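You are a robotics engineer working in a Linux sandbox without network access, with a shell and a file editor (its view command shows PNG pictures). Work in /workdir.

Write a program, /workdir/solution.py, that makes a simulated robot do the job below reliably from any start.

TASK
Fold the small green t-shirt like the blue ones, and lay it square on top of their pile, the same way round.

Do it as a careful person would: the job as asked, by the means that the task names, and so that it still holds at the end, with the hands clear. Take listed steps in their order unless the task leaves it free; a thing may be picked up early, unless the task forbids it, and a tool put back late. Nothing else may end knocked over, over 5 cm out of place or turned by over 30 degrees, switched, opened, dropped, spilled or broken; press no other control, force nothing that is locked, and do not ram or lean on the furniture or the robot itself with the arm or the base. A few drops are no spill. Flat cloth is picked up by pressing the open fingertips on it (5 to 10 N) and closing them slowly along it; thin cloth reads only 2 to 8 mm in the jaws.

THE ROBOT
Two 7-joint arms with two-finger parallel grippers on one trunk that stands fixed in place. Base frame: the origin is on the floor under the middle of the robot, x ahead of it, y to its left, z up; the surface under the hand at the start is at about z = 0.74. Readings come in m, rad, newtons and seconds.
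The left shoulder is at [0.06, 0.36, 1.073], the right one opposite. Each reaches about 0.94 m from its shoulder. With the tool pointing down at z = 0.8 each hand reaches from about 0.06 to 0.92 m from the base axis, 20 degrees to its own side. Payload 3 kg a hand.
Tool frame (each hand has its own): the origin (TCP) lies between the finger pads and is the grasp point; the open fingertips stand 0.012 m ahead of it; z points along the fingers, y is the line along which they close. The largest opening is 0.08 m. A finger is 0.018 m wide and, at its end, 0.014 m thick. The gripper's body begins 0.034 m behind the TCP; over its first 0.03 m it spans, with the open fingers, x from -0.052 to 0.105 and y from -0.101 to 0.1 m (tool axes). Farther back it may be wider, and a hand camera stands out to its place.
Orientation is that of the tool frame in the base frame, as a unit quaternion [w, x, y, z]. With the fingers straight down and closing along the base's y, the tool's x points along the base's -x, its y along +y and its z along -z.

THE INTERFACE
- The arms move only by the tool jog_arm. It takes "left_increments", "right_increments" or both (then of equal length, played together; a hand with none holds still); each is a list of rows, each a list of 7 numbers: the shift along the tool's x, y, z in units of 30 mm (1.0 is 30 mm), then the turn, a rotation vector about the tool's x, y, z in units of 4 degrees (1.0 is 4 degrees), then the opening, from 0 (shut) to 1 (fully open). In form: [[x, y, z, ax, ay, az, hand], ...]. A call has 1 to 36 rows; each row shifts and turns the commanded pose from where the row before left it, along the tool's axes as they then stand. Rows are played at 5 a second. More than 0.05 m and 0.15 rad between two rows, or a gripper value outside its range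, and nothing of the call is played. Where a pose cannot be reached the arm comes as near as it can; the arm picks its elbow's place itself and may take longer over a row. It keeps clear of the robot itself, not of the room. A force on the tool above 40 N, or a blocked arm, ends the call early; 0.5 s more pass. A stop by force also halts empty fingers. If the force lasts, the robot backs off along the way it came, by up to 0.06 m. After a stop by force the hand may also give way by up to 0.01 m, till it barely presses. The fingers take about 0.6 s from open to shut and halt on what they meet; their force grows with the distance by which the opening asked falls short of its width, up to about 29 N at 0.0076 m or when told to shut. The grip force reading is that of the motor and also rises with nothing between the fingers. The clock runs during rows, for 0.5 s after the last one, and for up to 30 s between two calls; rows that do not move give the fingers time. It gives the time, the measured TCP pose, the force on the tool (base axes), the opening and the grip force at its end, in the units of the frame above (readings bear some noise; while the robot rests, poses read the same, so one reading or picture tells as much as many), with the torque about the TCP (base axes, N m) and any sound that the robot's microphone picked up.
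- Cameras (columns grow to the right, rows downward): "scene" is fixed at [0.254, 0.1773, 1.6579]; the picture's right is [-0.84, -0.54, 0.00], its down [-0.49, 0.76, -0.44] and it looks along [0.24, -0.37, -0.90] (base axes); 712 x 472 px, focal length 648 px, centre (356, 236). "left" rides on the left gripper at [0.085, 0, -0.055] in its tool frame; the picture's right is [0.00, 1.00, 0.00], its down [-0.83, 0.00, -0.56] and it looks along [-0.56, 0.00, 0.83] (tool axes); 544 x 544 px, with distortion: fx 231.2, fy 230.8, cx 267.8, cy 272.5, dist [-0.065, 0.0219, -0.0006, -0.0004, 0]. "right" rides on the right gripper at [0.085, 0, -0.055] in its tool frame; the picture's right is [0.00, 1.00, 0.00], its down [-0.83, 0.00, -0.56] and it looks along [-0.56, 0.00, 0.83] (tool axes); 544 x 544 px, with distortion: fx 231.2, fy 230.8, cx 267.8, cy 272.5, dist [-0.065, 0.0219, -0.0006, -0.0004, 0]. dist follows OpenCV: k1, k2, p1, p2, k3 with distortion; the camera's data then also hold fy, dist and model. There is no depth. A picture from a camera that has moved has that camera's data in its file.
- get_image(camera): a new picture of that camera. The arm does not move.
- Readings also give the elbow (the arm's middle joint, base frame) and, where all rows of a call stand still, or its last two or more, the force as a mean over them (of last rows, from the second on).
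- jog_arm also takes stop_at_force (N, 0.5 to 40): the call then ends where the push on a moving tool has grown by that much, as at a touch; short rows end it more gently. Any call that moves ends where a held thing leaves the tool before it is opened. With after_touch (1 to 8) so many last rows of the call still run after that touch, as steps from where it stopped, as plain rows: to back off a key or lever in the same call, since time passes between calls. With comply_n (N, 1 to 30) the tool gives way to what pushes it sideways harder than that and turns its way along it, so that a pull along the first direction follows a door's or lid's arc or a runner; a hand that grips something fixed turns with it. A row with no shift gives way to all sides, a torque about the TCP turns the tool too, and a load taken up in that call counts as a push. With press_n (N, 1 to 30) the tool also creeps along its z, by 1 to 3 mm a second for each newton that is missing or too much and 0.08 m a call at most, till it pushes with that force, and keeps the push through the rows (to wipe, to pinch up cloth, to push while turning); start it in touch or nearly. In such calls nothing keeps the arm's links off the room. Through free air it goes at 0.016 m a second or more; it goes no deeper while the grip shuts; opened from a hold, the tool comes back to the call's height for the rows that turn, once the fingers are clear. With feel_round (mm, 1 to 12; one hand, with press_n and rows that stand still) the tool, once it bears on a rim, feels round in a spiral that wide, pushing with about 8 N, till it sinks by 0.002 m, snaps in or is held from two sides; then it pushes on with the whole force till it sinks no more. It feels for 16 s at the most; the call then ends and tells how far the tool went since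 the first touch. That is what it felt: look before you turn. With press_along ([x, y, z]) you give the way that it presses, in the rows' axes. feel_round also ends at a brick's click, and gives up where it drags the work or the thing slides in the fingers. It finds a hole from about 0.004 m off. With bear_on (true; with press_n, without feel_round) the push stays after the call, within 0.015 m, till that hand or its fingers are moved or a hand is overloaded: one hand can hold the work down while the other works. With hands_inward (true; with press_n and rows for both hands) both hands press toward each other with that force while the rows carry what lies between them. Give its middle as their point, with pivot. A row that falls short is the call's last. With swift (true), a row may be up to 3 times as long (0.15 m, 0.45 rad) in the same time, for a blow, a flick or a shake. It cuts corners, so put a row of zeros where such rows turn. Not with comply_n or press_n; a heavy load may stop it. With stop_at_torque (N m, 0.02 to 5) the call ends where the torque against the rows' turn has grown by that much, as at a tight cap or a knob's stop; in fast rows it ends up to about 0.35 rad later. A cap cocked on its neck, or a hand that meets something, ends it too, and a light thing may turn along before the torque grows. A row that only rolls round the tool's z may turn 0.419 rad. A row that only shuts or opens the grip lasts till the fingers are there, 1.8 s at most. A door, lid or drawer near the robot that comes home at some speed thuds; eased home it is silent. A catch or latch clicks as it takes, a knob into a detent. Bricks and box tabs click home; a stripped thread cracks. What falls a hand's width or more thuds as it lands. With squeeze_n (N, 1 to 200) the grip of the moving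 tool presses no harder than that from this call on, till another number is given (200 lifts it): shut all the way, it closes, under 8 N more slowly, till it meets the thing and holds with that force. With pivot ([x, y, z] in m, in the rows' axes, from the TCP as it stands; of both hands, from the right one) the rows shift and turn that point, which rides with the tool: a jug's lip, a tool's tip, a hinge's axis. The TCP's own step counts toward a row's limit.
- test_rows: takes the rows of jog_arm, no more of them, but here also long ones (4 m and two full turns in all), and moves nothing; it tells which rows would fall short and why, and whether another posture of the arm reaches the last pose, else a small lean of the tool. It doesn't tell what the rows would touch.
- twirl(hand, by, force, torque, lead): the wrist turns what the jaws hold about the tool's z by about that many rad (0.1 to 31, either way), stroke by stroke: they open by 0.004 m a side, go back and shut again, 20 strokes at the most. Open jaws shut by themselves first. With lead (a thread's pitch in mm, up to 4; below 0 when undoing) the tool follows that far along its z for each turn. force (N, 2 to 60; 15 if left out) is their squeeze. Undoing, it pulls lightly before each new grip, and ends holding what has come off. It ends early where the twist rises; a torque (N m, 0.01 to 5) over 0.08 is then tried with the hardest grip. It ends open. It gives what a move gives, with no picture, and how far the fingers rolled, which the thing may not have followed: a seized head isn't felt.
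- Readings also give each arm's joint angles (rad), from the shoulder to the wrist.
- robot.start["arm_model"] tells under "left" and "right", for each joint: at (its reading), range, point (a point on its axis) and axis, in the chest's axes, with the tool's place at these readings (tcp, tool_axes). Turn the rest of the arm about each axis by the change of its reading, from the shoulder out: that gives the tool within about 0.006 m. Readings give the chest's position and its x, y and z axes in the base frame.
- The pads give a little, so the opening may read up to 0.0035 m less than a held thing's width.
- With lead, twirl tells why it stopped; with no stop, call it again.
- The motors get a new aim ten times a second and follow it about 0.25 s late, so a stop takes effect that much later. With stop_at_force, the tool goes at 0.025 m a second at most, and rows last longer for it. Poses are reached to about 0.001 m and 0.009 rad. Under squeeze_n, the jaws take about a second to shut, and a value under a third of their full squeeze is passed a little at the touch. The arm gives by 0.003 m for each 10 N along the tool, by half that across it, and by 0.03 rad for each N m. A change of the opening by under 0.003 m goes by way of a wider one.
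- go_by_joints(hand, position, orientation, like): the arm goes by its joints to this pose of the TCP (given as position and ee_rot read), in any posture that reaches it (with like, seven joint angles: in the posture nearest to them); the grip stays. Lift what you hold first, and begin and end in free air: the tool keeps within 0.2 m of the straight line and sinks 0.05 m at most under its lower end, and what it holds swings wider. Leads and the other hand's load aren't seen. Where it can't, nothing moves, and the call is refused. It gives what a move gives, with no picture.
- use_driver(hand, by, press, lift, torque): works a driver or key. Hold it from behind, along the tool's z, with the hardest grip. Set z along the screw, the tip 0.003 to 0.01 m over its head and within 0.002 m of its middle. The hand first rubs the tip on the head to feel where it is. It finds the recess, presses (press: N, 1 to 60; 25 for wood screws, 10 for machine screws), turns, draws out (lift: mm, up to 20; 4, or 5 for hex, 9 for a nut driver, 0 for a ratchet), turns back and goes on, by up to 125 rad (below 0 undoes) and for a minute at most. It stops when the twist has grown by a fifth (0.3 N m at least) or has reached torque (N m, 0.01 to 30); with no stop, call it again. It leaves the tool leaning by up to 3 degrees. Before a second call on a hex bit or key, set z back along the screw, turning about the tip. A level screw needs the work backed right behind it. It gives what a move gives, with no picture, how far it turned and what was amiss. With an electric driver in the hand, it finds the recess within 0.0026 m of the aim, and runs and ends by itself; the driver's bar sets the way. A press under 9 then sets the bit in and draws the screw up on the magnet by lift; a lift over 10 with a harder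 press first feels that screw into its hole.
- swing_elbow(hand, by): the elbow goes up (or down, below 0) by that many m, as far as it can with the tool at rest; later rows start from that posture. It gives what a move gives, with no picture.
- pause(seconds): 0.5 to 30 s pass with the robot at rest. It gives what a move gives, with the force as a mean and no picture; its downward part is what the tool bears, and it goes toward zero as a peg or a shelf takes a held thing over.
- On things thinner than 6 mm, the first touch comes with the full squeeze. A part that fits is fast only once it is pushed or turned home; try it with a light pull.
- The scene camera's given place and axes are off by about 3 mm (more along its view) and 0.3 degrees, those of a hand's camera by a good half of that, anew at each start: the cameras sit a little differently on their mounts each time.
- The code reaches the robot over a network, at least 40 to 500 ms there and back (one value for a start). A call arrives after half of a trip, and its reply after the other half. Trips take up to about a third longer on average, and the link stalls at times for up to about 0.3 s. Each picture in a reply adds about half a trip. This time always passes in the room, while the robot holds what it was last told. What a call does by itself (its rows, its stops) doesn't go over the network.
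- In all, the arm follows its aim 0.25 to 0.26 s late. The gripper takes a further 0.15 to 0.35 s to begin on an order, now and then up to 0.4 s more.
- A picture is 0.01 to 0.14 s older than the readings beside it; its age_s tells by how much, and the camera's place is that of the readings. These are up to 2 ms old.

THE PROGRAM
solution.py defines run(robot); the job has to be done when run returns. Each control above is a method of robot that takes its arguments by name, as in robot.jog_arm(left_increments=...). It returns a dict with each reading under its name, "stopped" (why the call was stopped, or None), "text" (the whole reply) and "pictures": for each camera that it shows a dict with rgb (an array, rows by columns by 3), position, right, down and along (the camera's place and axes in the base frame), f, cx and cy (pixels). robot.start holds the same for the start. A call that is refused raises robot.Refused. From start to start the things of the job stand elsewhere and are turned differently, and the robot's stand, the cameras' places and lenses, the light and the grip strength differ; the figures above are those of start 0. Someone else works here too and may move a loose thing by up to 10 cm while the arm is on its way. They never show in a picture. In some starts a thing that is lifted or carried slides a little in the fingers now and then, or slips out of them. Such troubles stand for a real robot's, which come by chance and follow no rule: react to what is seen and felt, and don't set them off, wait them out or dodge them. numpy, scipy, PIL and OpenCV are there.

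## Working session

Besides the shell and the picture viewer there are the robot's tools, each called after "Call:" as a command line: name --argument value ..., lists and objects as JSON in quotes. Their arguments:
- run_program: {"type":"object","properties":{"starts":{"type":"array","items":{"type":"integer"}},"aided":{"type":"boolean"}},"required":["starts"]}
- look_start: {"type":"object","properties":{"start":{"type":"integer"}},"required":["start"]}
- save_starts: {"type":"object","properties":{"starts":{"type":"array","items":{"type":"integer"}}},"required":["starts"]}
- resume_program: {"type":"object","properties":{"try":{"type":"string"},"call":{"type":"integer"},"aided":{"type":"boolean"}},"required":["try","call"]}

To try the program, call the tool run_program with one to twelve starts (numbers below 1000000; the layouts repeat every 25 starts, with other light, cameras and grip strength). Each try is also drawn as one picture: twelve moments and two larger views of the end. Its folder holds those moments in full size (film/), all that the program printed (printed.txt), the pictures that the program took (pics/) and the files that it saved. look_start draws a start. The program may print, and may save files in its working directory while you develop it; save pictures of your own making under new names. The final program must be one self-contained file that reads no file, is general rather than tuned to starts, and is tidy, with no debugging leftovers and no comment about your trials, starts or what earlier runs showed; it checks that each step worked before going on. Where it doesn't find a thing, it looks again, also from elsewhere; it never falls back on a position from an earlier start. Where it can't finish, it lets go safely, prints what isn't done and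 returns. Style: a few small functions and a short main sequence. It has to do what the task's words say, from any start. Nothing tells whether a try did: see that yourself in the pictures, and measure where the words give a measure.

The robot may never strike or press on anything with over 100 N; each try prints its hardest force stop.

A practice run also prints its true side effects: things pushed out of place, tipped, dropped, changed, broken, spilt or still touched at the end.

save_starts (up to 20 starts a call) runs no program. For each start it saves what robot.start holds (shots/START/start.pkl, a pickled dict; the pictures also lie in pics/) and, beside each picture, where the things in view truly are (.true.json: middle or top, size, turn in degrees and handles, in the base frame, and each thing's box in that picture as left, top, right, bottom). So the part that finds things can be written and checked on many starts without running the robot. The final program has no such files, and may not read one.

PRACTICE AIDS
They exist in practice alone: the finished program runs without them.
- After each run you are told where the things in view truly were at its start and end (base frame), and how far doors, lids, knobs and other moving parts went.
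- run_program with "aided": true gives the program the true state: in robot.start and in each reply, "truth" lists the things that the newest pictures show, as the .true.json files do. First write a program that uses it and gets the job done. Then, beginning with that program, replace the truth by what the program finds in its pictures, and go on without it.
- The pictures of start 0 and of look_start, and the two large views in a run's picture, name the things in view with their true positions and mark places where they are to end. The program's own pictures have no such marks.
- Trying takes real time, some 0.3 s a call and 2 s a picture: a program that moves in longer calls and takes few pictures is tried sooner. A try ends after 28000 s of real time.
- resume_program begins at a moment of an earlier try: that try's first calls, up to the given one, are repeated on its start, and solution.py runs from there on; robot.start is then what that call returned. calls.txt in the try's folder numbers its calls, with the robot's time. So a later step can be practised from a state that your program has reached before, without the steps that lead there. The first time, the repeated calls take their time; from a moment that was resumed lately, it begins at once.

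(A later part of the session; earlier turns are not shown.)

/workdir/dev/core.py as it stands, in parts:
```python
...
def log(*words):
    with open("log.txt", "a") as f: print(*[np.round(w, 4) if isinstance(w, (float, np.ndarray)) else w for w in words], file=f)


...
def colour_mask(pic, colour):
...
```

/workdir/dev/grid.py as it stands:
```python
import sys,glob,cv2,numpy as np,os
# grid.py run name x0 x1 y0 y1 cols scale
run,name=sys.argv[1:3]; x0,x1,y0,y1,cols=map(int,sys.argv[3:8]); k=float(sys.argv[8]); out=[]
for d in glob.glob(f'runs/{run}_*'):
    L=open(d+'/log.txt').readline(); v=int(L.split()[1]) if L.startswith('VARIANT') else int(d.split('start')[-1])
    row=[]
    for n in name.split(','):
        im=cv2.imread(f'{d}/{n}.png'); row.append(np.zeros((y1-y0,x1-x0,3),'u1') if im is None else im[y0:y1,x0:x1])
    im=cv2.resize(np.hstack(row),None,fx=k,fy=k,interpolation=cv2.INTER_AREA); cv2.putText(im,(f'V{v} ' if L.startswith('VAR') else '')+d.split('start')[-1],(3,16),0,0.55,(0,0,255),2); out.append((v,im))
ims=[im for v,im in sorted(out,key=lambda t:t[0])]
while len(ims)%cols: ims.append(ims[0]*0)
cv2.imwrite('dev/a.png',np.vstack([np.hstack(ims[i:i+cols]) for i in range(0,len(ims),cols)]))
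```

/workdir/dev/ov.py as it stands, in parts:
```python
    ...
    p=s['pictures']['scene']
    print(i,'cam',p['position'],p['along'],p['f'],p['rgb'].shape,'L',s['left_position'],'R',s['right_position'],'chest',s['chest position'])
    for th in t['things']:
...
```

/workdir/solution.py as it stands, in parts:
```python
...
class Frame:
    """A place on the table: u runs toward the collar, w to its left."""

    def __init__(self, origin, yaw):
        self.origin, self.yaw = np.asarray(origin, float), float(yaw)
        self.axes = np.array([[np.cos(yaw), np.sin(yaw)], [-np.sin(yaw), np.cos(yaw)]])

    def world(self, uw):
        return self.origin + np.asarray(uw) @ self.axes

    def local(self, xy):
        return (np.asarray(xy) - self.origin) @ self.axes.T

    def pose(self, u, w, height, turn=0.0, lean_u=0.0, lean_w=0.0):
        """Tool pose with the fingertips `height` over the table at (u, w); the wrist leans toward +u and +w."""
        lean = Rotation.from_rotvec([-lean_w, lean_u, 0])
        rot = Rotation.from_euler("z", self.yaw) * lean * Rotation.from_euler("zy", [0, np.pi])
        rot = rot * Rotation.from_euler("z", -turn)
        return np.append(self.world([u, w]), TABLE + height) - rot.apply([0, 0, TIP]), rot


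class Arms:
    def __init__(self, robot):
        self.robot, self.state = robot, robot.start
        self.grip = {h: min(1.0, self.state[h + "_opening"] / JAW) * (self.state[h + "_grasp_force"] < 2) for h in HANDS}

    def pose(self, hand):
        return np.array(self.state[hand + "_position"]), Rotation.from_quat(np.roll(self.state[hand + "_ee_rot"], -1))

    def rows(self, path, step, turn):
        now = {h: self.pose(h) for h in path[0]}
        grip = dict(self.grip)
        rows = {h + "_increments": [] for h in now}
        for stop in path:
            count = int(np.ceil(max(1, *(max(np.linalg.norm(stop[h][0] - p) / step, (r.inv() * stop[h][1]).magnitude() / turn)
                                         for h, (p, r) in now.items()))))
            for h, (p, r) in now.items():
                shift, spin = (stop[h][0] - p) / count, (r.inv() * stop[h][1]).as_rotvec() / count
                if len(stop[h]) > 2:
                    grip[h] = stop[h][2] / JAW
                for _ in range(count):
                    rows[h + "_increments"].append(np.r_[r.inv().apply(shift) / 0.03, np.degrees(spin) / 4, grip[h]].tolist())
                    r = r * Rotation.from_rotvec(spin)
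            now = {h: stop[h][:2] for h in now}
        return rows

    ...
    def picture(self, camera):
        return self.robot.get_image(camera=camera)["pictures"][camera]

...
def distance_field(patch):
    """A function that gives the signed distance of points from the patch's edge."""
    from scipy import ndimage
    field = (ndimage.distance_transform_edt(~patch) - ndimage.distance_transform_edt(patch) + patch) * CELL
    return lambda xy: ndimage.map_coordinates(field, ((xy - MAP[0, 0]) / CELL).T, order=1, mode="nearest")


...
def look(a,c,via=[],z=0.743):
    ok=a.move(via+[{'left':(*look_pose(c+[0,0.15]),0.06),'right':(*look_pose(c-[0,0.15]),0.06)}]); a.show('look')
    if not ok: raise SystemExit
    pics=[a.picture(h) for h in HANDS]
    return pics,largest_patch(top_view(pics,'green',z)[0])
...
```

View /workdir/dev/a.png

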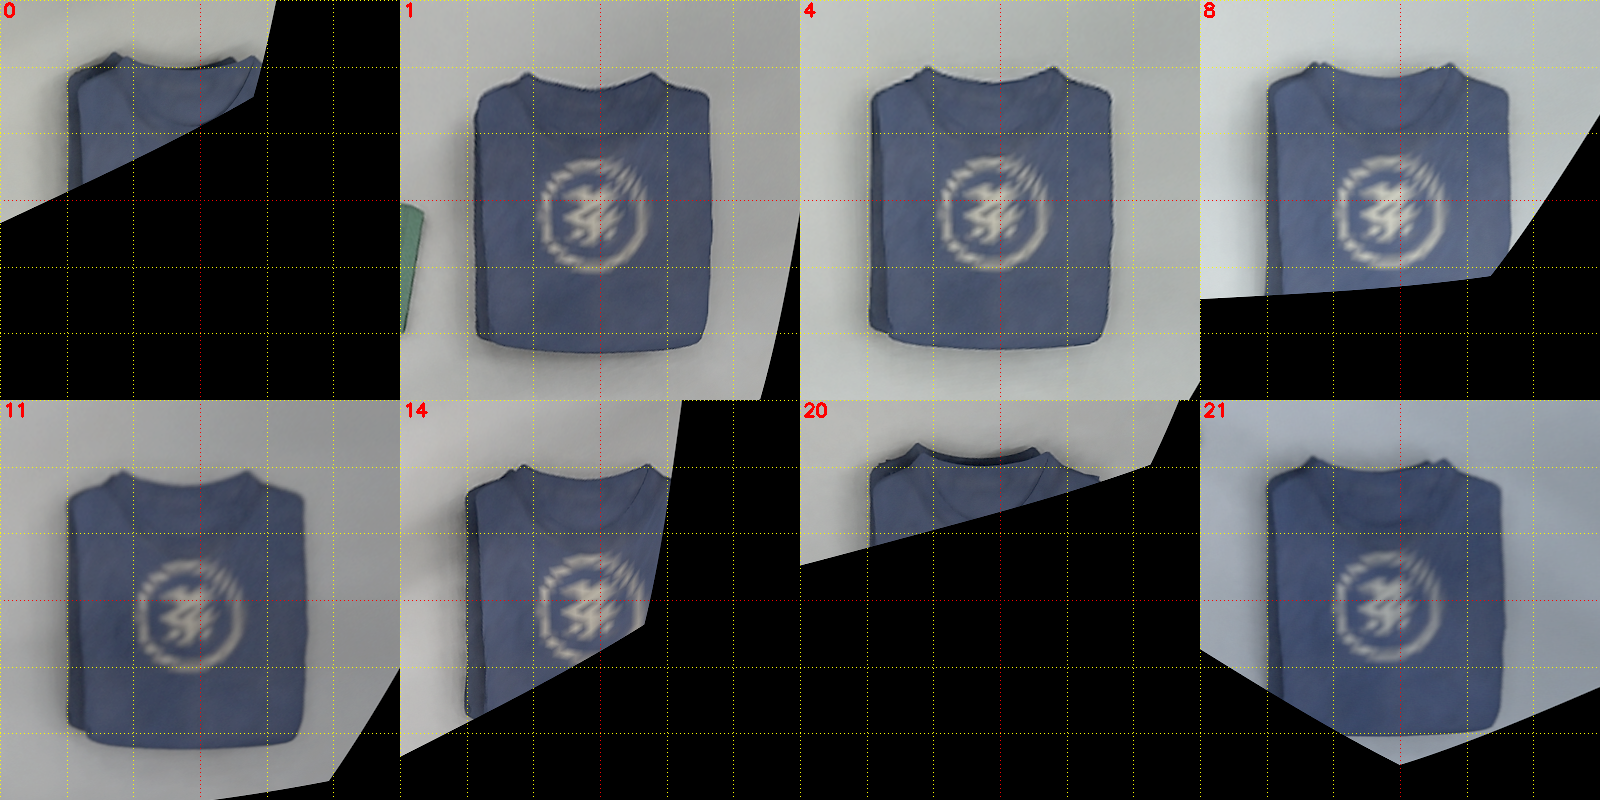

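View /workdir/dev/b.png

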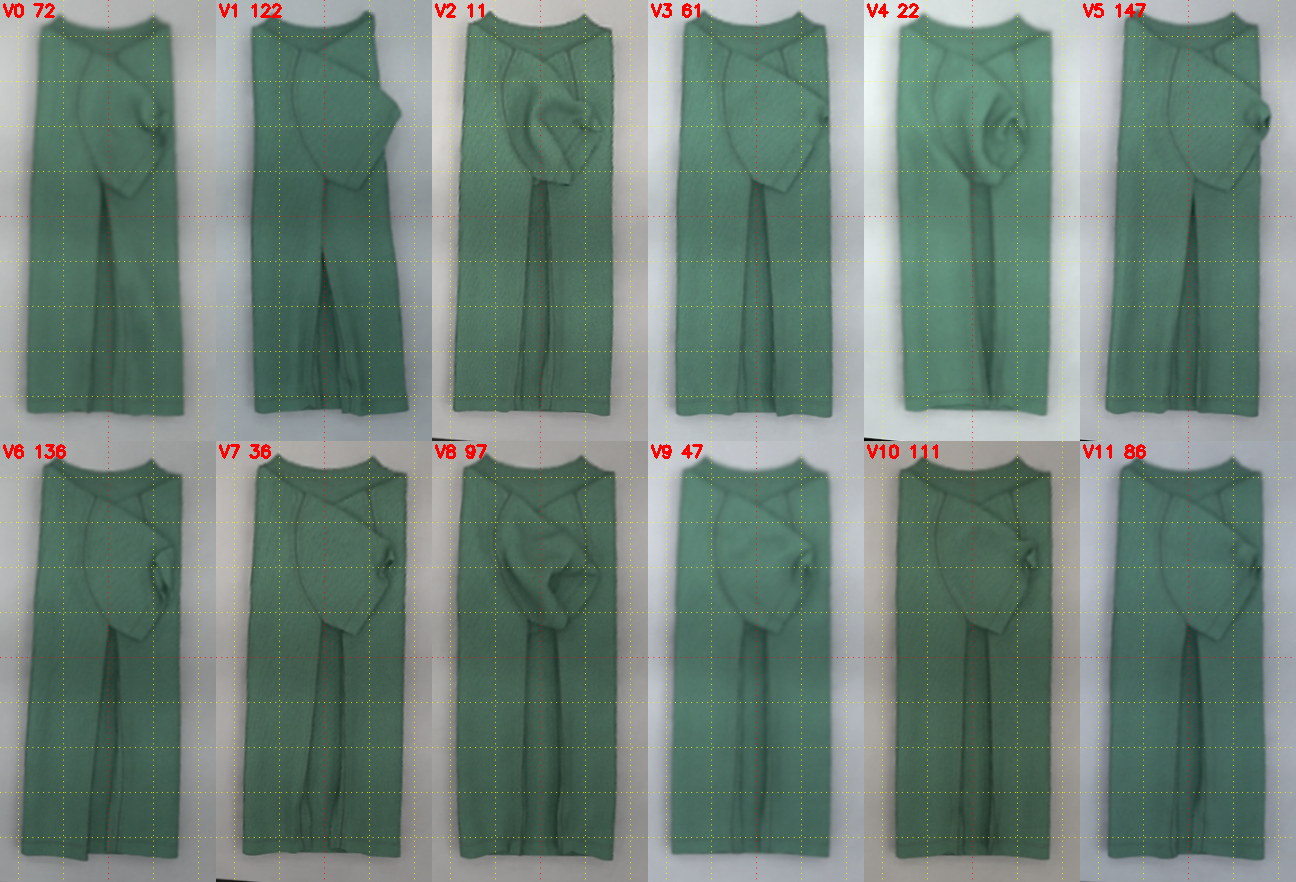

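```bash
cd /workdir && cat > dev/t3.py <<'E'
import sys,glob
sys.path.insert(0,'dev')
from core import *
out=[]
for d in glob.glob(f'runs/{sys.argv[1]}_*'):
    v=int(open(d+'/log.txt').readline().split()[1]); s=f'V{v} rel{v%3} '
    for n in('side-1','side1'):
        im=cv2.imread(f'{d}/{n}.png')[:, :, ::-1]
        im=(255*(im/255.)**(1/0.75)).astype('u1')
        m=colour_mask({'rgb':im[:,:600]},'green')&colour_mask({'rgb':im[:,600:]},'green')
        m=cv2.morphologyEx(m.astype('u1'),cv2.MORPH_CLOSE,np.ones((7,7),'u1'))
        for u in(-0.18,0.0,0.17):
            c=np.nonzero(m[int((0.3-u)*1000)+3])[0]
            s+=(' %4d/%4d'%(300-c.min(),300-c.max()) if n=='side1' else ' %4d'%(300-c.max()))
        s+=' |'
    out.append((v%3,v,s))
for o in sorted(out): print(o[2])
E
python3 dev/t3.py 008
```

```text
V0 rel0   -87  -76  -68 |   89/ -82   86/ -75   76/ -68 |
V3 rel0   -84  -82  -79 |   88/ -82   83/ -81   81/ -78 |
V6 rel0   -88  -83  -81 |   91/ -77   83/ -78   73/ -81 |
V9 rel0   -86  -84  -81 |   93/ -79   90/ -80   83/ -79 |
V1 rel1   -76  -64  -56 |   72/ -89   75/ -72   77/ -58 |
V4 rel1   -86  -87  -86 |   73/ -83   79/ -86   80/ -86 |
V7 rel1   -84  -83  -83 |   89/ -79   85/ -82   76/ -85 |
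V10 rel1   -83  -83  -84 |   84/ -83   83/ -84   81/ -84 |
V2 rel2   -83  -81  -78 |   95/ -72   90/ -75   82/ -75 |
V5 rel2   -82  -80  -76 |   89/ -72   80/ -75   71/ -74 |
V8 rel2   -86  -88  -85 |   90/ -80   89/ -82   86/ -82 |
V11 rel2   -81  -80  -80 |   88/ -80   85/ -80   77/ -79 |
```

```bash
cd /workdir && cat > dev/main.py <<'E'
"""Fold the green t-shirt (both sides in, then in half) and lay it face up on the blue pile."""
import itertools

import cv2
import numpy as np
from scipy import ndimage, optimize
from scipy.spatial.transform import Rotation

SIDE = {"left": 1, "right": -1}
TABLE = 0.74
TIP = 0.012
JAW = 0.08
EMPTY = 0.0011
FINGER_ROW = 330
CELL = 0.002
MAP = np.stack(np.meshgrid(np.arange(0.1, 1.1, CELL), np.arange(-0.85, 0.75, CELL), indexing="ij"), -1)
P = dict(bite=0.03, lean=0.0, tilt=0.4, drag=0.08, on=0.03, over=0.029)


class Unfinished(Exception):
    """A step failed and cannot be put right."""


class Frame:
    """A place on the table: u runs toward the collar, w to its left."""

    def __init__(self, origin, yaw):
        self.origin, self.yaw = np.asarray(origin, float), float(yaw)
        self.axes = np.array([[np.cos(yaw), np.sin(yaw)], [-np.sin(yaw), np.cos(yaw)]])

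    def world(self, uw):
        return self.origin + np.asarray(uw) @ self.axes

    def local(self, xy):
        return (np.asarray(xy) - self.origin) @ self.axes.T

    def pose(self, u, w, height, turn=0.0, lean=(0.0, 0.0)):
        """Tool pose with the fingertips `height` over the table at (u, w); the wrist leans toward +u and +w."""
        rot = (Rotation.from_euler("z", self.yaw) * Rotation.from_rotvec([-lean[1], lean[0], 0])
               * Rotation.from_euler("ZY", [turn, np.pi]))
        return np.append(self.world([u, w]), TABLE + height) - rot.apply([0, 0, TIP]), rot


class Arms:
    """Moves the hands along paths; each stop of a path maps a hand to (position, rotation[, opening])."""

    def __init__(self, robot):
        self.robot, self.state = robot, robot.start
        self.opening = {hand: min(JAW, self.state[hand + "_opening"]) for hand in SIDE}
        self.shoulder = {hand: np.add(self.state["chest position"], self.state["arm_model"][hand]["point"][0])
                         for hand in SIDE}

    def pose(self, hand):
        quaternion = np.roll(self.state[hand + "_ee_rot"], -1)
        return np.array(self.state[hand + "_position"]), Rotation.from_quat(quaternion)

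    def holds(self, hand):
        return self.state[hand + "_opening"] > EMPTY

    def picture(self, camera):
        return self.robot.get_image(camera=camera)["pictures"][camera]

    def eased(self, hand, position, rot):
        """The pose, leant about the fingertips as little as keeps the arm from full stretch and full bend."""
        tips = position + rot.apply([0, 0, TIP])
        out = tips - self.shoulder[hand]
        axis = np.array([-out[1], out[0], 0]) / np.hypot(*out[:2])
        leans = Rotation.from_rotvec(np.outer(sorted(np.linspace(-0.6, 0.6, 61), key=abs), axis)) * rot
        along = leans.apply([0, 0, 1])
        flange = out - (0.207 + TIP) * along
        axial = np.sum(flange * along, 1)
        wrist = np.hypot(axial, np.sqrt(np.sum(flange ** 2, 1) - axial ** 2) - 0.088)
        best = np.argmin(np.abs(wrist - np.clip(wrist, 0.23, 0.7)))
        return tips - TIP * along[best], leans[int(best)]

    def move(self, path, step=0.045, **options):
        """Follow the path; true if every hand arrived."""
        now = {hand: self.pose(hand) for hand in path[0]}
        opening, rows = dict(self.opening), {hand: [] for hand in now}
        for stop in path:
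            aim = {hand: self.eased(hand, *stop[hand][:2]) for hand in now}
            ways = {hand: (aim[hand][0] - p, (r.inv() * aim[hand][1]).as_rotvec()) for hand, (p, r) in now.items()}
            count = int(np.ceil(max(max(1, np.linalg.norm(shift) / step, np.linalg.norm(spin) / 0.14)
                                    for shift, spin in ways.values())))
            for hand, (shift, spin) in ways.items():
                opening[hand] = stop[hand][2] if len(stop[hand]) > 2 else opening[hand]
                for k in range(count):
                    rot = now[hand][1] * Rotation.from_rotvec(spin * k / count)
                    rows[hand].append([*rot.inv().apply(shift) / count / 0.03, *np.degrees(spin) / count / 4,
                                       opening[hand] / JAW])
            now = aim
        for first in range(0, max(map(len, rows.values())), 36):
            part = {hand + "_increments": np.array(r[first:first + 36]).tolist() for hand, r in rows.items()}
            self.state = self.robot.jog_arm(**part, **options)
            self.opening.update({hand: JAW * part[hand + "_increments"][-1][6] for hand in rows})
            if self.state["stopped"]:
                return False
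        return all(np.linalg.norm(self.pose(hand)[0] - now[hand][0]) < 0.02 for hand in now)

    def go(self, path, **options):
        if not self.move(path, **options):
            raise Unfinished(f"a hand did not get where it was sent ({self.state['stopped'] or 'out of reach'})")


# Seeing

def project(pic, xy, height):
    """Pixel columns, rows and visibility of the points xy at that height over the table."""
    rays = np.concatenate([xy, np.full(xy.shape[:-1] + (1,), TABLE + height)], -1) - pic["position"]
    depth = np.maximum(rays @ pic["along"], 1e-3)
    x, y = rays @ pic["right"] / depth, rays @ pic["down"] / depth
    r2 = np.minimum(x * x + y * y, 4.0)
    k1, k2, p1, p2, k3 = pic.get("dist", np.zeros(5))
    gain = 1 + r2 * (k1 + r2 * (k2 + r2 * k3))
    col = pic["cx"] + pic["f"] * (x * gain + 2 * p1 * x * y + p2 * (r2 + 2 * x * x))
    row = pic["cy"] + pic.get("fy", pic["f"]) * (y * gain + p1 * (r2 + 2 * y * y) + 2 * p2 * x * y)
    rows, cols = pic["rgb"].shape[:2]
    seen = (r2 < 4) & (col > 1) & (col < cols - 2) & (row > 1) & (row < (FINGER_ROW if "dist" in pic else rows - 2))
    return col.astype("f4"), row.astype("f4"), seen


def colour_mask(pic, colour):
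    rgb = cv2.GaussianBlur(pic["rgb"], (0, 0), 0.8).astype("f4") + 4
    grey = (rgb.min(-1) > 0.75 * rgb.max(-1)) & (rgb.min(-1) > 90) & (rgb.max(-1) < 250)
    white = np.median(rgb[grey], 0) if grey.sum() > 500 else np.ones(3)
    r, g, b = np.moveaxis(rgb / (white / white.mean()), -1, 0)
    if colour == "green":
        return (g > 1.25 * r) & (g > 1.08 * b) & (g - r > 8)
    return (b > 1.35 * r) & (b > 1.2 * g) & (b - r > 8)


def top_view(pics, colour, height):
    """The map cells that have this colour in every picture that sees them, and the cells seen at all."""
    mask, known = np.ones(MAP.shape[:2], bool), np.zeros(MAP.shape[:2], bool)
    for pic in pics:
        col, row, seen = project(pic, MAP, height)
        mask &= ~seen | (cv2.remap(colour_mask(pic, colour).astype("f4"), col, row, cv2.INTER_LINEAR) > 0.5)
        known |= seen
    return mask & known, known


def largest_patch(mask):
    mask = cv2.morphologyEx(mask.astype("u1"), cv2.MORPH_OPEN, np.ones((3, 3), "u1"))
    mask = cv2.morphologyEx(mask, cv2.MORPH_CLOSE, np.ones((5, 5), "u1"))
    contours = cv2.findContours(mask, cv2.RETR_EXTERNAL, cv2.CHAIN_APPROX_NONE)[0]
    patch = np.zeros_like(mask)
    if contours:
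        cv2.drawContours(patch, [max(contours, key=cv2.contourArea)], -1, 1, -1)
    return patch > 0


def area(patch):
    return patch.sum() * CELL ** 2


def outline(patch):
    cells = cv2.findContours(patch.astype("u1"), cv2.RETR_EXTERNAL, cv2.CHAIN_APPROX_NONE)[0][0][:, 0]
    return MAP[cells[:, 1], cells[:, 0]]


def edge_distance(patch):
    """A function that gives the signed distance of points from the patch's edge."""
    field = (ndimage.distance_transform_edt(~patch) - ndimage.distance_transform_edt(patch) + patch) * CELL
    return lambda xy: ndimage.map_coordinates(field, ((xy - MAP[0, 0]) / CELL).T, order=1, mode="nearest")


def fit_frame(residual, guess):
    fit = optimize.least_squares(lambda p: residual(Frame(p[:2], p[2])), [*guess.origin, guess.yaw],
                                 loss="cauchy", f_scale=0.004, x_scale=[0.01, 0.01, 0.05])
    return Frame(fit.x[:2], fit.x[2])


def flat_shirt(patch):
    """The frame on the spread shirt's line of symmetry, midway between hem and collar."""
    edge, distance, centre = outline(patch)[::4], edge_distance(patch), MAP[patch].mean(0)

    def mirrored(frame):
        return distance(frame.world(frame.local(edge) * [1, -1]))

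    yaw = min(np.radians(np.arange(-90, 90, 2)), key=lambda a: np.abs(mirrored(Frame(centre, a))).mean())
    frame = fit_frame(lambda f: np.append(mirrored(f), f.local(centre)[0]), Frame(centre, yaw))
    u, w = frame.local(edge).T
    middle = (u.min() + u.max()) / 2
    return Frame(frame.world([middle, 0]), frame.yaw + np.pi * (u[np.abs(w).argmax()] < middle))


def box(patch, yaw):
    """Frame, length and width of a roughly rectangular patch whose length runs about along yaw."""
    edge = outline(patch)
    centre, _, angle = cv2.minAreaRect(edge.astype("f4"))
    frame = Frame(centre, yaw + (np.radians(angle) - yaw + np.pi / 4) % (np.pi / 2) - np.pi / 4)
    u, w = frame.local(edge).T
    sides = [(np.abs(u) < 0.72 * u.max()) & (side * w > 0) for side in (1, -1)]
    left, right = (np.polyfit(u[side], w[side], 1) for side in sides)
    slope, offset = (left + right) / 2
    frame = Frame(frame.world([0, offset]), frame.yaw + np.arctan(slope))
    u = frame.local(edge)[:, 0]
    return Frame(frame.world([(u.min() + u.max()) / 2, 0]), frame.yaw), np.ptp(u), left[1] - right[1]


def top_height(pics, centre):
    """The height at which two pictures agree best around centre."""
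    grid = centre + np.moveaxis(np.mgrid[-0.06:0.06:CELL, -0.06:0.06:CELL], 0, -1)

    def agreement(height):
        views = [cv2.remap(pic["rgb"][..., 0], *project(pic, grid, height)[:2], cv2.INTER_LINEAR) for pic in pics]
        return np.corrcoef(views[0].ravel(), views[1].ravel())[0, 1]

    return max(np.arange(0, 0.13, 0.002), key=agreement)


def viewpoint(xy, height=0.36):
    return (*Frame(xy, 0).pose(0.04, 0, height, lean=(0.2, 0)), 0.06)


def look_at_shirt(arms, xy):
    arms.go([{hand: viewpoint(xy + [0, 0.15 * side]) for hand, side in SIDE.items()}])
    return [arms.picture(hand) for hand in SIDE]


def look_at_pile(arms, xy):
    pics = []
    for shift in (0.06, -0.06):
        arms.go([{"right": viewpoint(xy + [0, shift], 0.32)}])
        pics.append(arms.picture("right"))
    return pics


def search(arms, look, colour, height, guess):
    """Look near the guess, then elsewhere, till a patch of that colour is seen whole and from above."""
    sign = 1 if colour == "green" else 0
    elsewhere = iter(np.array([[0.5, 0.05], [0.65, 0.2], [0.65, -0.15]]) - [0, 0.4 * (1 - sign)])
    for _ in range(6):
        guess = next(elsewhere, None) if guess is None else guess
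        if guess is None:
            break
        pics = look(arms, guess)
        mask, known = top_view(pics, colour, height)
        patch = largest_patch(mask)
        if area(patch) < 0.01:
            guess = None
        elif known[ndimage.binary_dilation(patch, iterations=3)].all() and np.hypot(*MAP[patch].mean(0) - guess) < 0.1:
            return patch, pics
        else:
            guess = MAP[patch].mean(0)
    raise Unfinished(f"no {colour} shirt was found")


def first_guess(arms, colour):
    masks = [top_view([pic], colour, 0.02)[0] for pic in arms.robot.start["pictures"].values()]
    patch = largest_patch(np.any(masks, 0))
    return MAP[patch].mean(0) if area(patch) > 0.005 else None


def find_shirt(arms, guess, height=0.003):
    return search(arms, look_at_shirt, "green", height, guess)[0]


def find_pile(arms, guess):
    """The top blue shirt's frame (u toward its collar), length, width and height."""
    patch, pics = search(arms, look_at_pile, "blue", 0.03, guess)
    height = top_height(pics, MAP[patch].mean(0))
    patch = largest_patch(top_view(pics, "blue", height - 0.005)[0])

    def neckline(frame):
        u, w = frame.local(MAP[patch]).T
        shoulders = min(u[side * w > 0.03].max() for side in (1, -1))
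        return shoulders - u[np.abs(w) < 0.01].max()

    pile, length, width = max((box(patch, k * np.pi / 2) for k in range(-1, 3)),
                              key=lambda b: neckline(b[0]) + 0.2 * (b[1] - b[2]))
    pile.length, pile.width, pile.height = length, width, height
    return pile


# Handling

class Grip:
    """A pinch on the cloth's edge: one finger `bite` inside it, the other `gap` outside."""

    def __init__(self, frame, edge, inward, bite, gap=0.006, turn=0.0, lean=(0.0, 0.0)):
        self.frame, self.turn, self.lean = frame, turn, lean
        self.inward, self.bite, self.opening = np.array(inward, float), bite, bite + gap
        self.point = edge + self.inward * (bite - gap) / 2

    def pose(self, along, height):
        return self.frame.pose(*self.point + along * self.inward, height, self.turn, self.lean)


def pinch(arms, grips, height):
    """Press the open fingertips on the cloth and close them; true if every hand holds it."""
    arms.go([{hand: (*grip.pose(0, z), grip.opening) for hand, grip in grips.items()} for z in (0.07, height + 0.003)])
    here = {hand: arms.pose(hand) for hand in grips}
    arms.move([here] * 3 + [{hand: (*here[hand], 0) for hand in grips}], press_n=7, squeeze_n=25)
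    return all(arms.holds(hand) for hand in grips)


def turn_over(arms, grips, spans, height):
    """Carry the pinched edge over in an arc and let it go at that height; true if it was held all the way."""
    def arc(hand, angle):
        lift = 0.4 * spans[hand] * np.sin(angle) * (1 - 0.3 * angle / np.pi)
        return grips[hand].pose(spans[hand] * (1 - np.cos(angle)) / 2, 0.003 + height * angle / np.pi + lift)

    arms.go([{hand: arc(hand, angle) for hand in grips} for angle in np.linspace(0, np.pi, 13)[1:]])
    held = all(arms.holds(hand) for hand in grips)
    arms.go([{hand: (*grip.pose(spans[hand] + on, 0.003 + height + up), 0.05) for hand, grip in grips.items()}
             for on, up in ((0, 0), (0.009, 0), (0.018, 0.005), (0.035, 0.015), (0.04, 0.08))])
    return held


def strain(arms, shirt, pile):
    """By how much the folding of a shirt that lies here would be too far, too cramped or too near the pile."""
    excess = [0.25 - shirt.world([-0.225, 0])[0]]
    for hand, side in SIDE.items():
        spots = shirt.world(np.array([[0.1, -0.11], [-0.2, -0.155], [-0.21, 0.055], [0.235, 0.055]]) * [1, side])
        reach = np.linalg.norm(spots - arms.shoulder[hand][:2], axis=1)
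        excess += [reach[0] - 0.79, reach[1] - 0.75, 0.32 - reach[2], reach[3] - 0.81]
        gaps = np.abs(pile.local(shirt.world([0.1, 0.26 * side]))) - [pile.length / 2, pile.width / 2]
        excess.append(0.03 - gaps.max())
    return max(excess)


def slide_into_reach(arms, shirt, pile):
    """Press on the spread shirt with both hands and slide it the shortest way to where it can be folded."""
    shifts, turns = np.arange(-0.24, 0.25, 0.02), np.radians(np.arange(-30, 31, 6))
    moves = sorted(itertools.product(shifts, shifts, turns), key=lambda m: np.linalg.norm(np.multiply(m, [1, 1, 0.3])))
    goals = (Frame(shirt.origin + move[:2], shirt.yaw + move[2]) for move in moves)
    goal = next((goal for goal in goals if strain(arms, goal, pile) < -0.015), None)
    if goal is None:
        raise Unfinished("there is no room to fold the shirt within reach")
    way = shirt.local(goal.origin)
    lead = 0.14 * way[0] / max(np.linalg.norm(way), 0.02)

    def hands(frame, height):
        return {hand: frame.pose(lead, 0.12 * side, height) for hand, side in SIDE.items()}

    arms.go([hands(shirt, 0.07), hands(shirt, 0.005)])
    arms.move([hands(shirt, 0.005)] * 4 + [hands(goal, 0.005)], step=0.015, press_n=4)
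    arms.go([hands(goal, 0.1)])
    return goal


def fold_side(arms, shirt, spread, side, half_width):
    """Fold one side with its sleeve onto the back; `spread` is the flat shirt's outline in its own frame."""
    near, far = ("left", "right") if side < 0 else ("right", "left")
    u, w = (spread * [1, side]).T
    hem, sleeve = u.min() + 0.025, u[w > w.max() - 0.005].mean() - 0.01
    edges = {near: (hem, w[np.abs(u - hem) < 0.01].max() + 0.001), far: (sleeve, w[np.abs(u - sleeve) < 0.003].max())}
    grips = {hand: Grip(shirt, np.multiply(edge, [1, side]), (0, -side), 0.027) for hand, edge in edges.items()}
    slack = {near: 0.018 if side < 0 else 0.0, far: 0.026 if side < 0 else 0.021}
    spans = {hand: 2 * (edges[hand][1] - grip.bite - half_width) - slack[hand] for hand, grip in grips.items()}
    arms.go([{near: shirt.pose(hem, -side * 0.08, 0.22), far: shirt.pose(sleeve, side * 0.2, 0.22)}])
    pinch(arms, grips, 0.003)
    turn_over(arms, grips, spans, 0.035)
    arms.go([{near: shirt.pose(hem, -side * 0.15, 0.18), far: shirt.pose(sleeve, side * 0.13, 0.18)}])
    patch = find_shirt(arms, shirt.origin)
    distance, kept = edge_distance(patch), spread[(spread[:, 1] > -0.05) & ((side < 0) | (spread[:, 1] < 0.06))][::3]
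    return fit_frame(lambda frame: distance(frame.world(kept)), shirt), patch


def fold_in_half(arms, strip, length):
    grips = {hand: Grip(strip, (-length / 2, 0.055 * side), (1, 0), 0.03, turn=-side * np.pi / 2, lean=(0, 0.1 * side))
             for hand, side in SIDE.items()}
    pinch(arms, grips, 0.008)
    turn_over(arms, grips, {hand: length - 0.06 + P["over"] for hand in SIDE}, 0.035)
    return box(find_shirt(arms, strip.world([0.11, 0]), 0.012), strip.yaw)


def lift_packet(arms, packet, length):
    """Pinch the middle of the fold with the inner finger still, and lift it till both halves hang."""
    grip = Grip(packet, (-length / 2, 0), (1, 0), P["bite"], 0.012, np.pi / 2, (-P["lean"], 0))
    rise = np.sin(P["lean"]) * (grip.opening / 2 + 0.014)
    arms.go([{"right": (*grip.pose(0, z + rise), grip.opening)} for z in (0.1, 0.02 - rise)])
    position, rot = arms.pose("right")
    inward = np.append(packet.axes[0], 0) * (grip.opening / 2 - 0.002)
    arms.move([{"right": (position + inward * np.clip((k + 0.5) / 5, 0, 1) - [0, 0, 0.0002 * (k + 4)], rot,
                          grip.opening * (1 - np.clip((k + 1) / 5, 0, 1)))} for k in range(-4, 7)], press_n=9)
    start, radius = -length / 2 + grip.bite, length - grip.bite
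    arms.go([{"right": packet.pose(start + 0.9 * radius * (1 - np.cos(a)), 0, 0.005 + radius * np.sin(a), np.pi / 2)}
             for a in np.linspace(0, np.pi / 2, 8)[1:]], step=0.035)
    return Frame(packet.world([start + 0.9 * radius, 0]), packet.yaw)


def drape_pose(pile, hang, share):
    """The hand's pose when that share of the hanging shirt has been drawn onto the pile, collar first."""
    height = 0.025 + (1 - share) * (hang - 0.045)
    u = -pile.length / 2 + 0.008 + hang * (height / hang) ** 1.4 + P["drag"] * (1 - share)
    return pile.pose(u, 0, pile.height + height, -np.pi / 2, (-P["tilt"], 0))


def swing_round(arms, start, pile, hang):
    height = pile.height + hang + 0.035
    end = drape_pose(pile, hang, 0)[0][:2]
    turn = (pile.yaw - start.yaw + np.pi) % (2 * np.pi) - 2 * np.pi
    arms.go([{"right": Frame(start.origin + (end - start.origin) * k, start.yaw + turn * k).pose(
        0, 0, height, np.pi / 2, (P["tilt"] * k, 0))} for k in np.linspace(0, 1, 7)], step=0.035)


def drape(arms, pile, hang):
    arms.go([{"right": drape_pose(pile, hang, share)} for share in np.linspace(0, 1, 12)], step=0.03)


def let_go_on_pile(arms, pile, hang):
    position, rot = drape_pose(pile, hang, 1)
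    back = -P["on"] * np.append(pile.axes[0], 0)
    arms.go([{"right": (position + back * on + [0, 0, up], rot, 0.04)}
             for on, up in ((0, 0), (0.25, 0), (0.5, 0.005), (1, 0.015), (1, 0.08))])
E
cat > dev/hooks.py <<'E'


import time, os, sys
LAST = {}
def log(*words):
    with open("log.txt", "a") as f: print(*[np.round(w, 4) if isinstance(w, (float, np.ndarray)) else w for w in words], file=f)
def variant(run):
    for k in range(100):
        try:
            os.close(os.open(f"/tmp/var_{run}_{k}", os.O_CREAT | os.O_EXCL)); return k
        except FileExistsError: pass
def caller():
    f = sys._getframe(2)
    while f.f_code.co_name in ("go", "move", "_logged_move", "<listcomp>"): f = f.f_back
    return f"{f.f_code.co_name}:{f.f_lineno}"
_move = Arms.move
def _logged_move(a, path, step=0.045, **o):
    if os.environ.get("DRY"):
        o.pop("press_n", None)
    ok = _move(a, path, step, **o); s = a.state
    log("M", caller(), "t=%.1f" % s["t"], time.strftime("%X"), *[f"| {h[0]} {s[h+'_position']} F{s[h+'_force']} o={s[h+'_opening']} g={s[h+'_grasp_force']} q={s[h+'_joint angles']}" for h in path[0]])
    notes = [l for l in s["text"].split("\n") if ("short" in l or "row" in l) and "allow" not in l]
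    if not ok or notes: log("NOTE" if ok else "FAIL", caller(), s["stopped"], notes)
    return ok
Arms.move = _logged_move
_search = search
def search(*args):
    patch, LAST["pics"] = _search(*args); return patch, LAST["pics"]
def debug_view(name, pics, frame, height, half=0.3):
    a = half - (np.arange(int(2 * half / 0.001)) + 0.5) * 0.001
    xy = frame.world(np.stack(np.meshgrid(a, a, indexing="ij"), -1)); out = []
    for pic in pics:
        col, row, seen = project(pic, xy, height)
        im = (255 * (cv2.remap(pic["rgb"], col, row, cv2.INTER_CUBIC) / 255.) ** 0.75).astype("u1")
        for k in range(-10, 11):
            p = int(round((half - k * 0.05) / 0.001))
            if 0 <= p < len(a): im[p, ::6] = im[::6, p] = (255, 255, 0) if k else (255, 0, 0)
        out.append(im)
    cv2.imwrite(name + ".png", np.hstack(out)[..., ::-1])
def fr(f): return "(%.3f %.3f %.1f)" % (*f.origin, np.degrees(f.yaw))
def true_pile(robot):
    t = max([t for t in robot.start['truth'] if 'blue' in t['name']], key=lambda t: t['centre'][2]); return Frame(t['centre'][:2], np.radians(t['yaw'] + 90))
E
cat > dev/d1.py <<'E'


def run(robot):
    global TABLE, find_shirt, box, fit_frame
    a = Arms(robot)
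    try:
        pile = find_pile(a, first_guess(a, "blue")); tp = true_pile(robot)
        log("pile", fr(pile), "err", tp.local(pile.origin), "%.1f" % np.degrees(pile.yaw - tp.yaw), pile.length, pile.width, pile.height)
        debug_view("pile", LAST["pics"], pile, pile.height, 0.15)
        patch = find_shirt(a, first_guess(a, "green")); shirt = flat_shirt(patch); spread = shirt.local(outline(patch))
        log("shirt", fr(shirt), "strain", strain(a, shirt, pile))
        os.environ["DRY"] = "1"; TABLE += 0.02
        def find_shirt(a, xy, h=0):
            a.go([{hand: viewpoint(xy + [0, 0.15 * side]) for hand, side in SIDE.items()}]); return patch
        fit_frame = lambda r, g: g
        if strain(a, shirt, pile) > 0:
            shirt = slide_into_reach(a, shirt, pile); log("goal", fr(shirt)); find_shirt(a, shirt.origin)
        for side in (-1, 1): fold_side(a, shirt, spread, side, 0.088)
        fold_in_half(a, shirt, 0.444)
        a.go([{"right": viewpoint(pile.origin + [0, s], 0.32)} for s in (0.06, -0.06)])
        a.go([{"left": viewpoint(np.array([0.45, 0.35]))}])
        start = lift_packet(a, Frame(shirt.world([0.135, 0]), shirt.yaw), 0.227)
        swing_round(a, start, pile, 0.21); drape(a, pile, 0.21); let_go_on_pile(a, pile, 0.21)
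        a.go([{"right": viewpoint(pile.origin + [0, 0.06], 0.32)}])
        log("END")
    except Unfinished as e: log("UNFINISHED", e)
E
cat > dev/sum.py <<'E'
import sys,glob,re
out=[]
for d in [d for r in sys.argv[1].split(',') for d in glob.glob(f'runs/{r}_*')]:
    try: L=open(d+'/log.txt').read().split('\n')
    except: print(d,'no log'); continue
    v=int(L[0].split()[1]) if L[0].startswith('VARIANT') else int(d.split('start')[-1]); s=(f'V{v} ' if L[0].startswith('VAR') else '')+f'{d[5:]} '
    ts=re.findall(r't=([\d.]+) (\S+)','\n'.join(L)); s+=f'[{ts[0][1][:5]}-{ts[-1][1][:5]} {ts[-1][0]}s]'
    for l in L:
        if l.startswith('M '):
            g='/'.join('%.1f(%.0f)'%(1000*float(o),float(g)) for o,g in re.findall(r'o=(\S+) g=(\S+)',l) if float(o)<0.018)
            if g and len(sys.argv)<=3: s+=f' {l.split()[1][:2]}:'+g
        elif l and not l.startswith('VARIANT'): s+=' |'+l[:int(sys.argv[2]) if len(sys.argv)>2 else 110]
    out.append((v,s))
for v,s in sorted(out): print(s)
E
cat dev/main.py dev/hooks.py dev/d1.py > solution.py && python3 -c "
import solution as s, numpy as np, sys
sys.path.insert(0,'dev'); import core
a=s.Frame([0.5,0.1],0.3).pose(0.1,0.05,0.1,1.2,(0.2,0.1)); b=core.Frame([0.5,0.1],0.3).pose(0.1,0.05,0.1,1.2,0.2,0.1)
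print(a[0]-b[0],(a[1].inv()*b[1]).magnitude())
"
```

```text
[0. 0. 0.] 1.0764813184022307e-16
```

Call:
run_program --starts '[0,1,3,5,7,10,12,15,16,20,23,24]' --aided true

```text
start 0: the program ran to its end; ended at 100 s after 39 calls; force stops 0; side effects: none; picture: runs/009_start0/film.png
truly, at the start (base frame, m): small green t-shirt middle [0.496, 0.048, 0.742]; folded blue t-shirt middle [0.419, -0.398, 0.771], turned -115.0 degrees; folded blue t-shirt middle [0.428, -0.394, 0.75], turned -118.0 degrees
truly, at the end (base frame, m): small green t-shirt middle [0.496, 0.048, 0.742]; folded blue t-shirt middle [0.419, -0.398, 0.771], turned -115.0 degrees; folded blue t-shirt middle [0.428, -0.394, 0.75], turned -118.0 degrees

start 1: the program ran to its end; ended at 104 s after 35 calls; force stops 0; side effects: none; picture: runs/009_start1/film.png
truly, at the start (base frame, m): small green t-shirt middle [0.511, 0.053, 0.742]; folded blue t-shirt middle [0.537, -0.328, 0.771], turned -115.0 degrees; folded blue t-shirt middle [0.546, -0.324, 0.75], turned -117.0 degrees
truly, at the end (base frame, m): small green t-shirt middle [0.511, 0.053, 0.742]; folded blue t-shirt middle [0.537, -0.328, 0.771], turned -115.0 degrees; folded blue t-shirt middle [0.546, -0.324, 0.75], turned -117.0 degrees

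start 3: the program ran to its end; ended at 98 s after 39 calls; force stops 0; side effects: none; picture: runs/009_start3/film.png
truly, at the start (base frame, m): small green t-shirt middle [0.494, 0.133, 0.742]; folded blue t-shirt middle [0.531, -0.332, 0.771], turned -111.0 degrees; folded blue t-shirt middle [0.54, -0.328, 0.75], turned -114.0 degrees
truly, at the end (base frame, m): small green t-shirt middle [0.494, 0.133, 0.742]; folded blue t-shirt middle [0.531, -0.332, 0.771], turned -111.0 degrees; folded blue t-shirt middle [0.54, -0.328, 0.75], turned -114.0 degrees

start 5: the program ran to its end; ended at 103 s after 39 calls; force stops 0; side effects: none; picture: runs/009_start5/film.png
truly, at the start (base frame, m): small green t-shirt middle [0.584, 0.101, 0.742]; folded blue t-shirt middle [0.485, -0.384, 0.771], turned -80.0 degrees; folded blue t-shirt middle [0.496, -0.372, 0.75], turned -83.0 degrees
truly, at the end (base frame, m): small green t-shirt middle [0.584, 0.101, 0.742]; folded blue t-shirt middle [0.485, -0.384, 0.771], turned -80.0 degrees; folded blue t-shirt middle [0.496, -0.372, 0.75], turned -83.0 degrees

start 7: the program ran to its end; ended at 108 s after 45 calls; force stops 0; side effects: none; picture: runs/009_start7/film.png
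truly, at the start (base frame, m): small green t-shirt middle [0.626, 0.09, 0.742]; folded blue t-shirt middle [0.497, -0.37, 0.771], turned -87.0 degrees; folded blue t-shirt middle [0.509, -0.364, 0.75], turned -89.0 degrees
truly, at the end (base frame, m): small green t-shirt middle [0.626, 0.09, 0.742]; folded blue t-shirt middle [0.497, -0.37, 0.771], turned -87.0 degrees; folded blue t-shirt middle [0.509, -0.364, 0.75], turned -89.0 degrees

start 10: the program ran to its end; ended at 107 s after 39 calls; force stops 0; side effects: none; picture: runs/009_start10/film.png
truly, at the start (base frame, m): small green t-shirt middle [0.66, 0.181, 0.742]; folded blue t-shirt middle [0.666, -0.364, 0.771], turned -65.0 degrees; folded blue t-shirt middle [0.673, -0.359, 0.75], turned -67.0 degrees
truly, at the end (base frame, m): small green t-shirt middle [0.66, 0.181, 0.742]; folded blue t-shirt middle [0.666, -0.364, 0.771], turned -65.0 degrees; folded blue t-shirt middle [0.673, -0.359, 0.75], turned -67.0 degrees

start 12: the program ran to its end; ended at 110 s after 39 calls; force stops 0; side effects: none; picture: runs/009_start12/film.png
truly, at the start (base frame, m): small green t-shirt middle [0.458, 0.116, 0.742]; folded blue t-shirt middle [0.414, -0.361, 0.771], turned -70.0 degrees; folded blue t-shirt middle [0.423, -0.352, 0.75], turned -72.0 degrees
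truly, at the end (base frame, m): small green t-shirt middle [0.458, 0.116, 0.742]; folded blue t-shirt middle [0.414, -0.361, 0.771], turned -70.0 degrees; folded blue t-shirt middle [0.423, -0.352, 0.75], turned -72.0 degrees

start 15: the program ran to its end; ended at 46 s after 22 calls; force stops 0; side effects: none; picture: runs/009_start15/film.png
truly, at the start (base frame, m): small green t-shirt middle [0.545, -0.069, 0.742]; folded blue t-shirt middle [0.497, -0.54, 0.771], turned -57.0 degrees; folded blue t-shirt middle [0.502, -0.535, 0.75], turned -60.0 degrees
truly, at the end (base frame, m): small green t-shirt middle [0.545, -0.069, 0.742]; folded blue t-shirt middle [0.502, -0.535, 0.75], turned -60.0 degrees; folded blue t-shirt middle [0.497, -0.54, 0.771], turned -57.0 degrees

start 16: the program ran to its end; ended at 108 s after 39 calls; force stops 0; side effects: none; picture: runs/009_start16/film.png
truly, at the start (base frame, m): small green t-shirt middle [0.597, 0.107, 0.742]; folded blue t-shirt middle [0.636, -0.35, 0.771], turned -122.0 degrees; folded blue t-shirt middle [0.644, -0.348, 0.75], turned -125.0 degrees
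truly, at the end (base frame, m): small green t-shirt middle [0.597, 0.107, 0.742]; folded blue t-shirt middle [0.636, -0.35, 0.771], turned -122.0 degrees; folded blue t-shirt middle [0.644, -0.348, 0.75], turned -125.0 degrees

start 20: the program ran to its end; ended at 90 s after 34 calls; force stops 0; side effects: none; picture: runs/009_start20/film.png
truly, at the start (base frame, m): small green t-shirt middle [0.543, 0.009, 0.742]; folded blue t-shirt middle [0.394, -0.386, 0.771], turned -105.0 degrees; folded blue t-shirt middle [0.404, -0.386, 0.75], turned -108.0 degrees
truly, at the end (base frame, m): small green t-shirt middle [0.543, 0.009, 0.742]; folded blue t-shirt middle [0.394, -0.386, 0.771], turned -105.0 degrees; folded blue t-shirt middle [0.404, -0.386, 0.75], turned -108.0 degrees

start 23: the program ran to its end; ended at 99 s after 35 calls; force stops 0; side effects: none; picture: runs/009_start23/film.png
truly, at the start (base frame, m): small green t-shirt middle [0.521, 0.072, 0.742]; folded blue t-shirt middle [0.411, -0.37, 0.771], turned -106.0 degrees; folded blue t-shirt middle [0.421, -0.369, 0.75], turned -109.0 degrees
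truly, at the end (base frame, m): small green t-shirt middle [0.521, 0.072, 0.742]; folded blue t-shirt middle [0.411, -0.37, 0.771], turned -106.0 degrees; folded blue t-shirt middle [0.421, -0.369, 0.75], turned -109.0 degrees

start 24: the program ran to its end; ended at 95 s after 39 calls; force stops 0; side effects: none; picture: runs/009_start24/film.png
truly, at the start (base frame, m): small green t-shirt middle [0.548, 0.093, 0.742]; folded blue t-shirt middle [0.532, -0.402, 0.771], turned -121.0 degrees; folded blue t-shirt middle [0.54, -0.399, 0.75], turned -123.0 degrees
truly, at the end (base frame, m): small green t-shirt middle [0.548, 0.093, 0.742]; folded blue t-shirt middle [0.532, -0.402, 0.771], turned -121.0 degrees; folded blue t-shirt middle [0.54, -0.399, 0.75], turned -123.0 degrees
```

```bash
cd /workdir && python3 dev/sum.py 009 260 x && python3 dev/grid.py 009 pile 0 600 0 300 3 1
```

```text
009_start0 [19:25-19:27 100.3s] |pile (0.417 -0.398 -24.5) err [-0.0023 -0.0008] 0.5 0.2158 0.1735 0.038 |shirt (0.484 0.049 -7.8) strain 0.0003 |goal (0.504 0.029 -7.8) |END
009_start1 [19:26-19:28 103.5s] |pile (0.536 -0.326 -24.4) err [-0.0018  0.0012] 0.6 0.2167 0.1741 0.036 |shirt (0.500 0.052 -1.7) strain -0.0107 |END
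009_start3 [19:25-19:27 98.3s] |pile (0.525 -0.333 -21.0) err [-0.0057 -0.0029] -0.0 0.2154 0.1733 0.036 |shirt (0.481 0.129 8.4) strain 0.0289 |goal (0.501 0.069 8.4) |END
009_start5 [19:25-19:27 103.0s] |pile (0.479 -0.385 10.8) err [-0.0058  0.0003] 0.8 0.2125 0.1718 0.042 |shirt (0.569 0.096 16.1) strain 0.0748 |goal (0.489 0.076 10.1) |END
009_start7 [19:26-19:28 107.5s] |pile (0.497 -0.368 3.8) err [-0.0004  0.0016] 0.8 0.2182 0.1757 0.034 |shirt (0.618 0.094 -19.4) strain 0.0758 |goal (0.518 0.054 -25.4) |END
009_start10 [19:26-19:28 107.0s] |pile (0.664 -0.368 25.6) err [-0.0036 -0.0027] 0.6 0.2167 0.1739 0.036 |shirt (0.649 0.182 -12.6) strain 0.158 |goal (0.529 0.042 -12.6) |END
009_start12 [19:25-19:27 109.6s] |pile (0.414 -0.360 20.8) err [0.0006 0.0008] 0.8 0.2199 0.1761 0.032 |shirt (0.451 0.116 1.7) strain 0.0551 |goal (0.491 0.076 7.7) |END
009_start15 [19:25-19:26 45.7s] |pile (0.495 -0.542 32.9) err [-0.0031 -0.0008] -0.1 0.2166 0.1745 0.032 |shirt (0.535 -0.072 15.9) strain -0.0008 |FAIL pinch:292 None ['left hand out of reach, approached as far as the arm can: row 15 (row 15: the arm would meet the other arm; short by 0.011 m and 0.0 rad)'] |UNFINISHED a hand did not get where it was sent (out of reach)
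009_start16 [19:26-19:28 108.3s] |pile (0.632 -0.350 -32.3) err [-0.0032 -0.0016] -0.3 0.2161 0.1736 0.034 |shirt (0.584 0.104 6.6) strain 0.0696 |goal (0.504 0.064 6.6) |END
009_start20 [19:25-19:27 89.8s] |pile (0.393 -0.382 -14.3) err [-0.0023  0.0037] 0.7 0.2175 0.1748 0.034 |shirt (0.535 0.008 14.4) strain -0.0028 |FAIL let_go_on_pile:406 None ['right hand out of reach, approached as far as the arm can: row 1 (row 1: joint 4, 7 at its end (1 is at the shoulder); short by 0.007 m and 0.017 rad)'] |UNFINISHED a hand did not get where it was sent (out of reach)
009_start23 [19:25-19:27 98.5s] |pile (0.409 -0.369 -16.0) err [-0.0024  0.0006] -0.0 0.2168 0.1744 0.034 |shirt (0.510 0.072 -5.5) strain -0.0057 |END
009_start24 [19:25-19:27 95.1s] |pile (0.528 -0.403 -30.4) err [-0.0029 -0.0028] 0.6 0.217 0.1749 0.04 |shirt (0.535 0.094 -9.2) strain 0.0154 |goal (0.515 0.054 -9.2) |END
```

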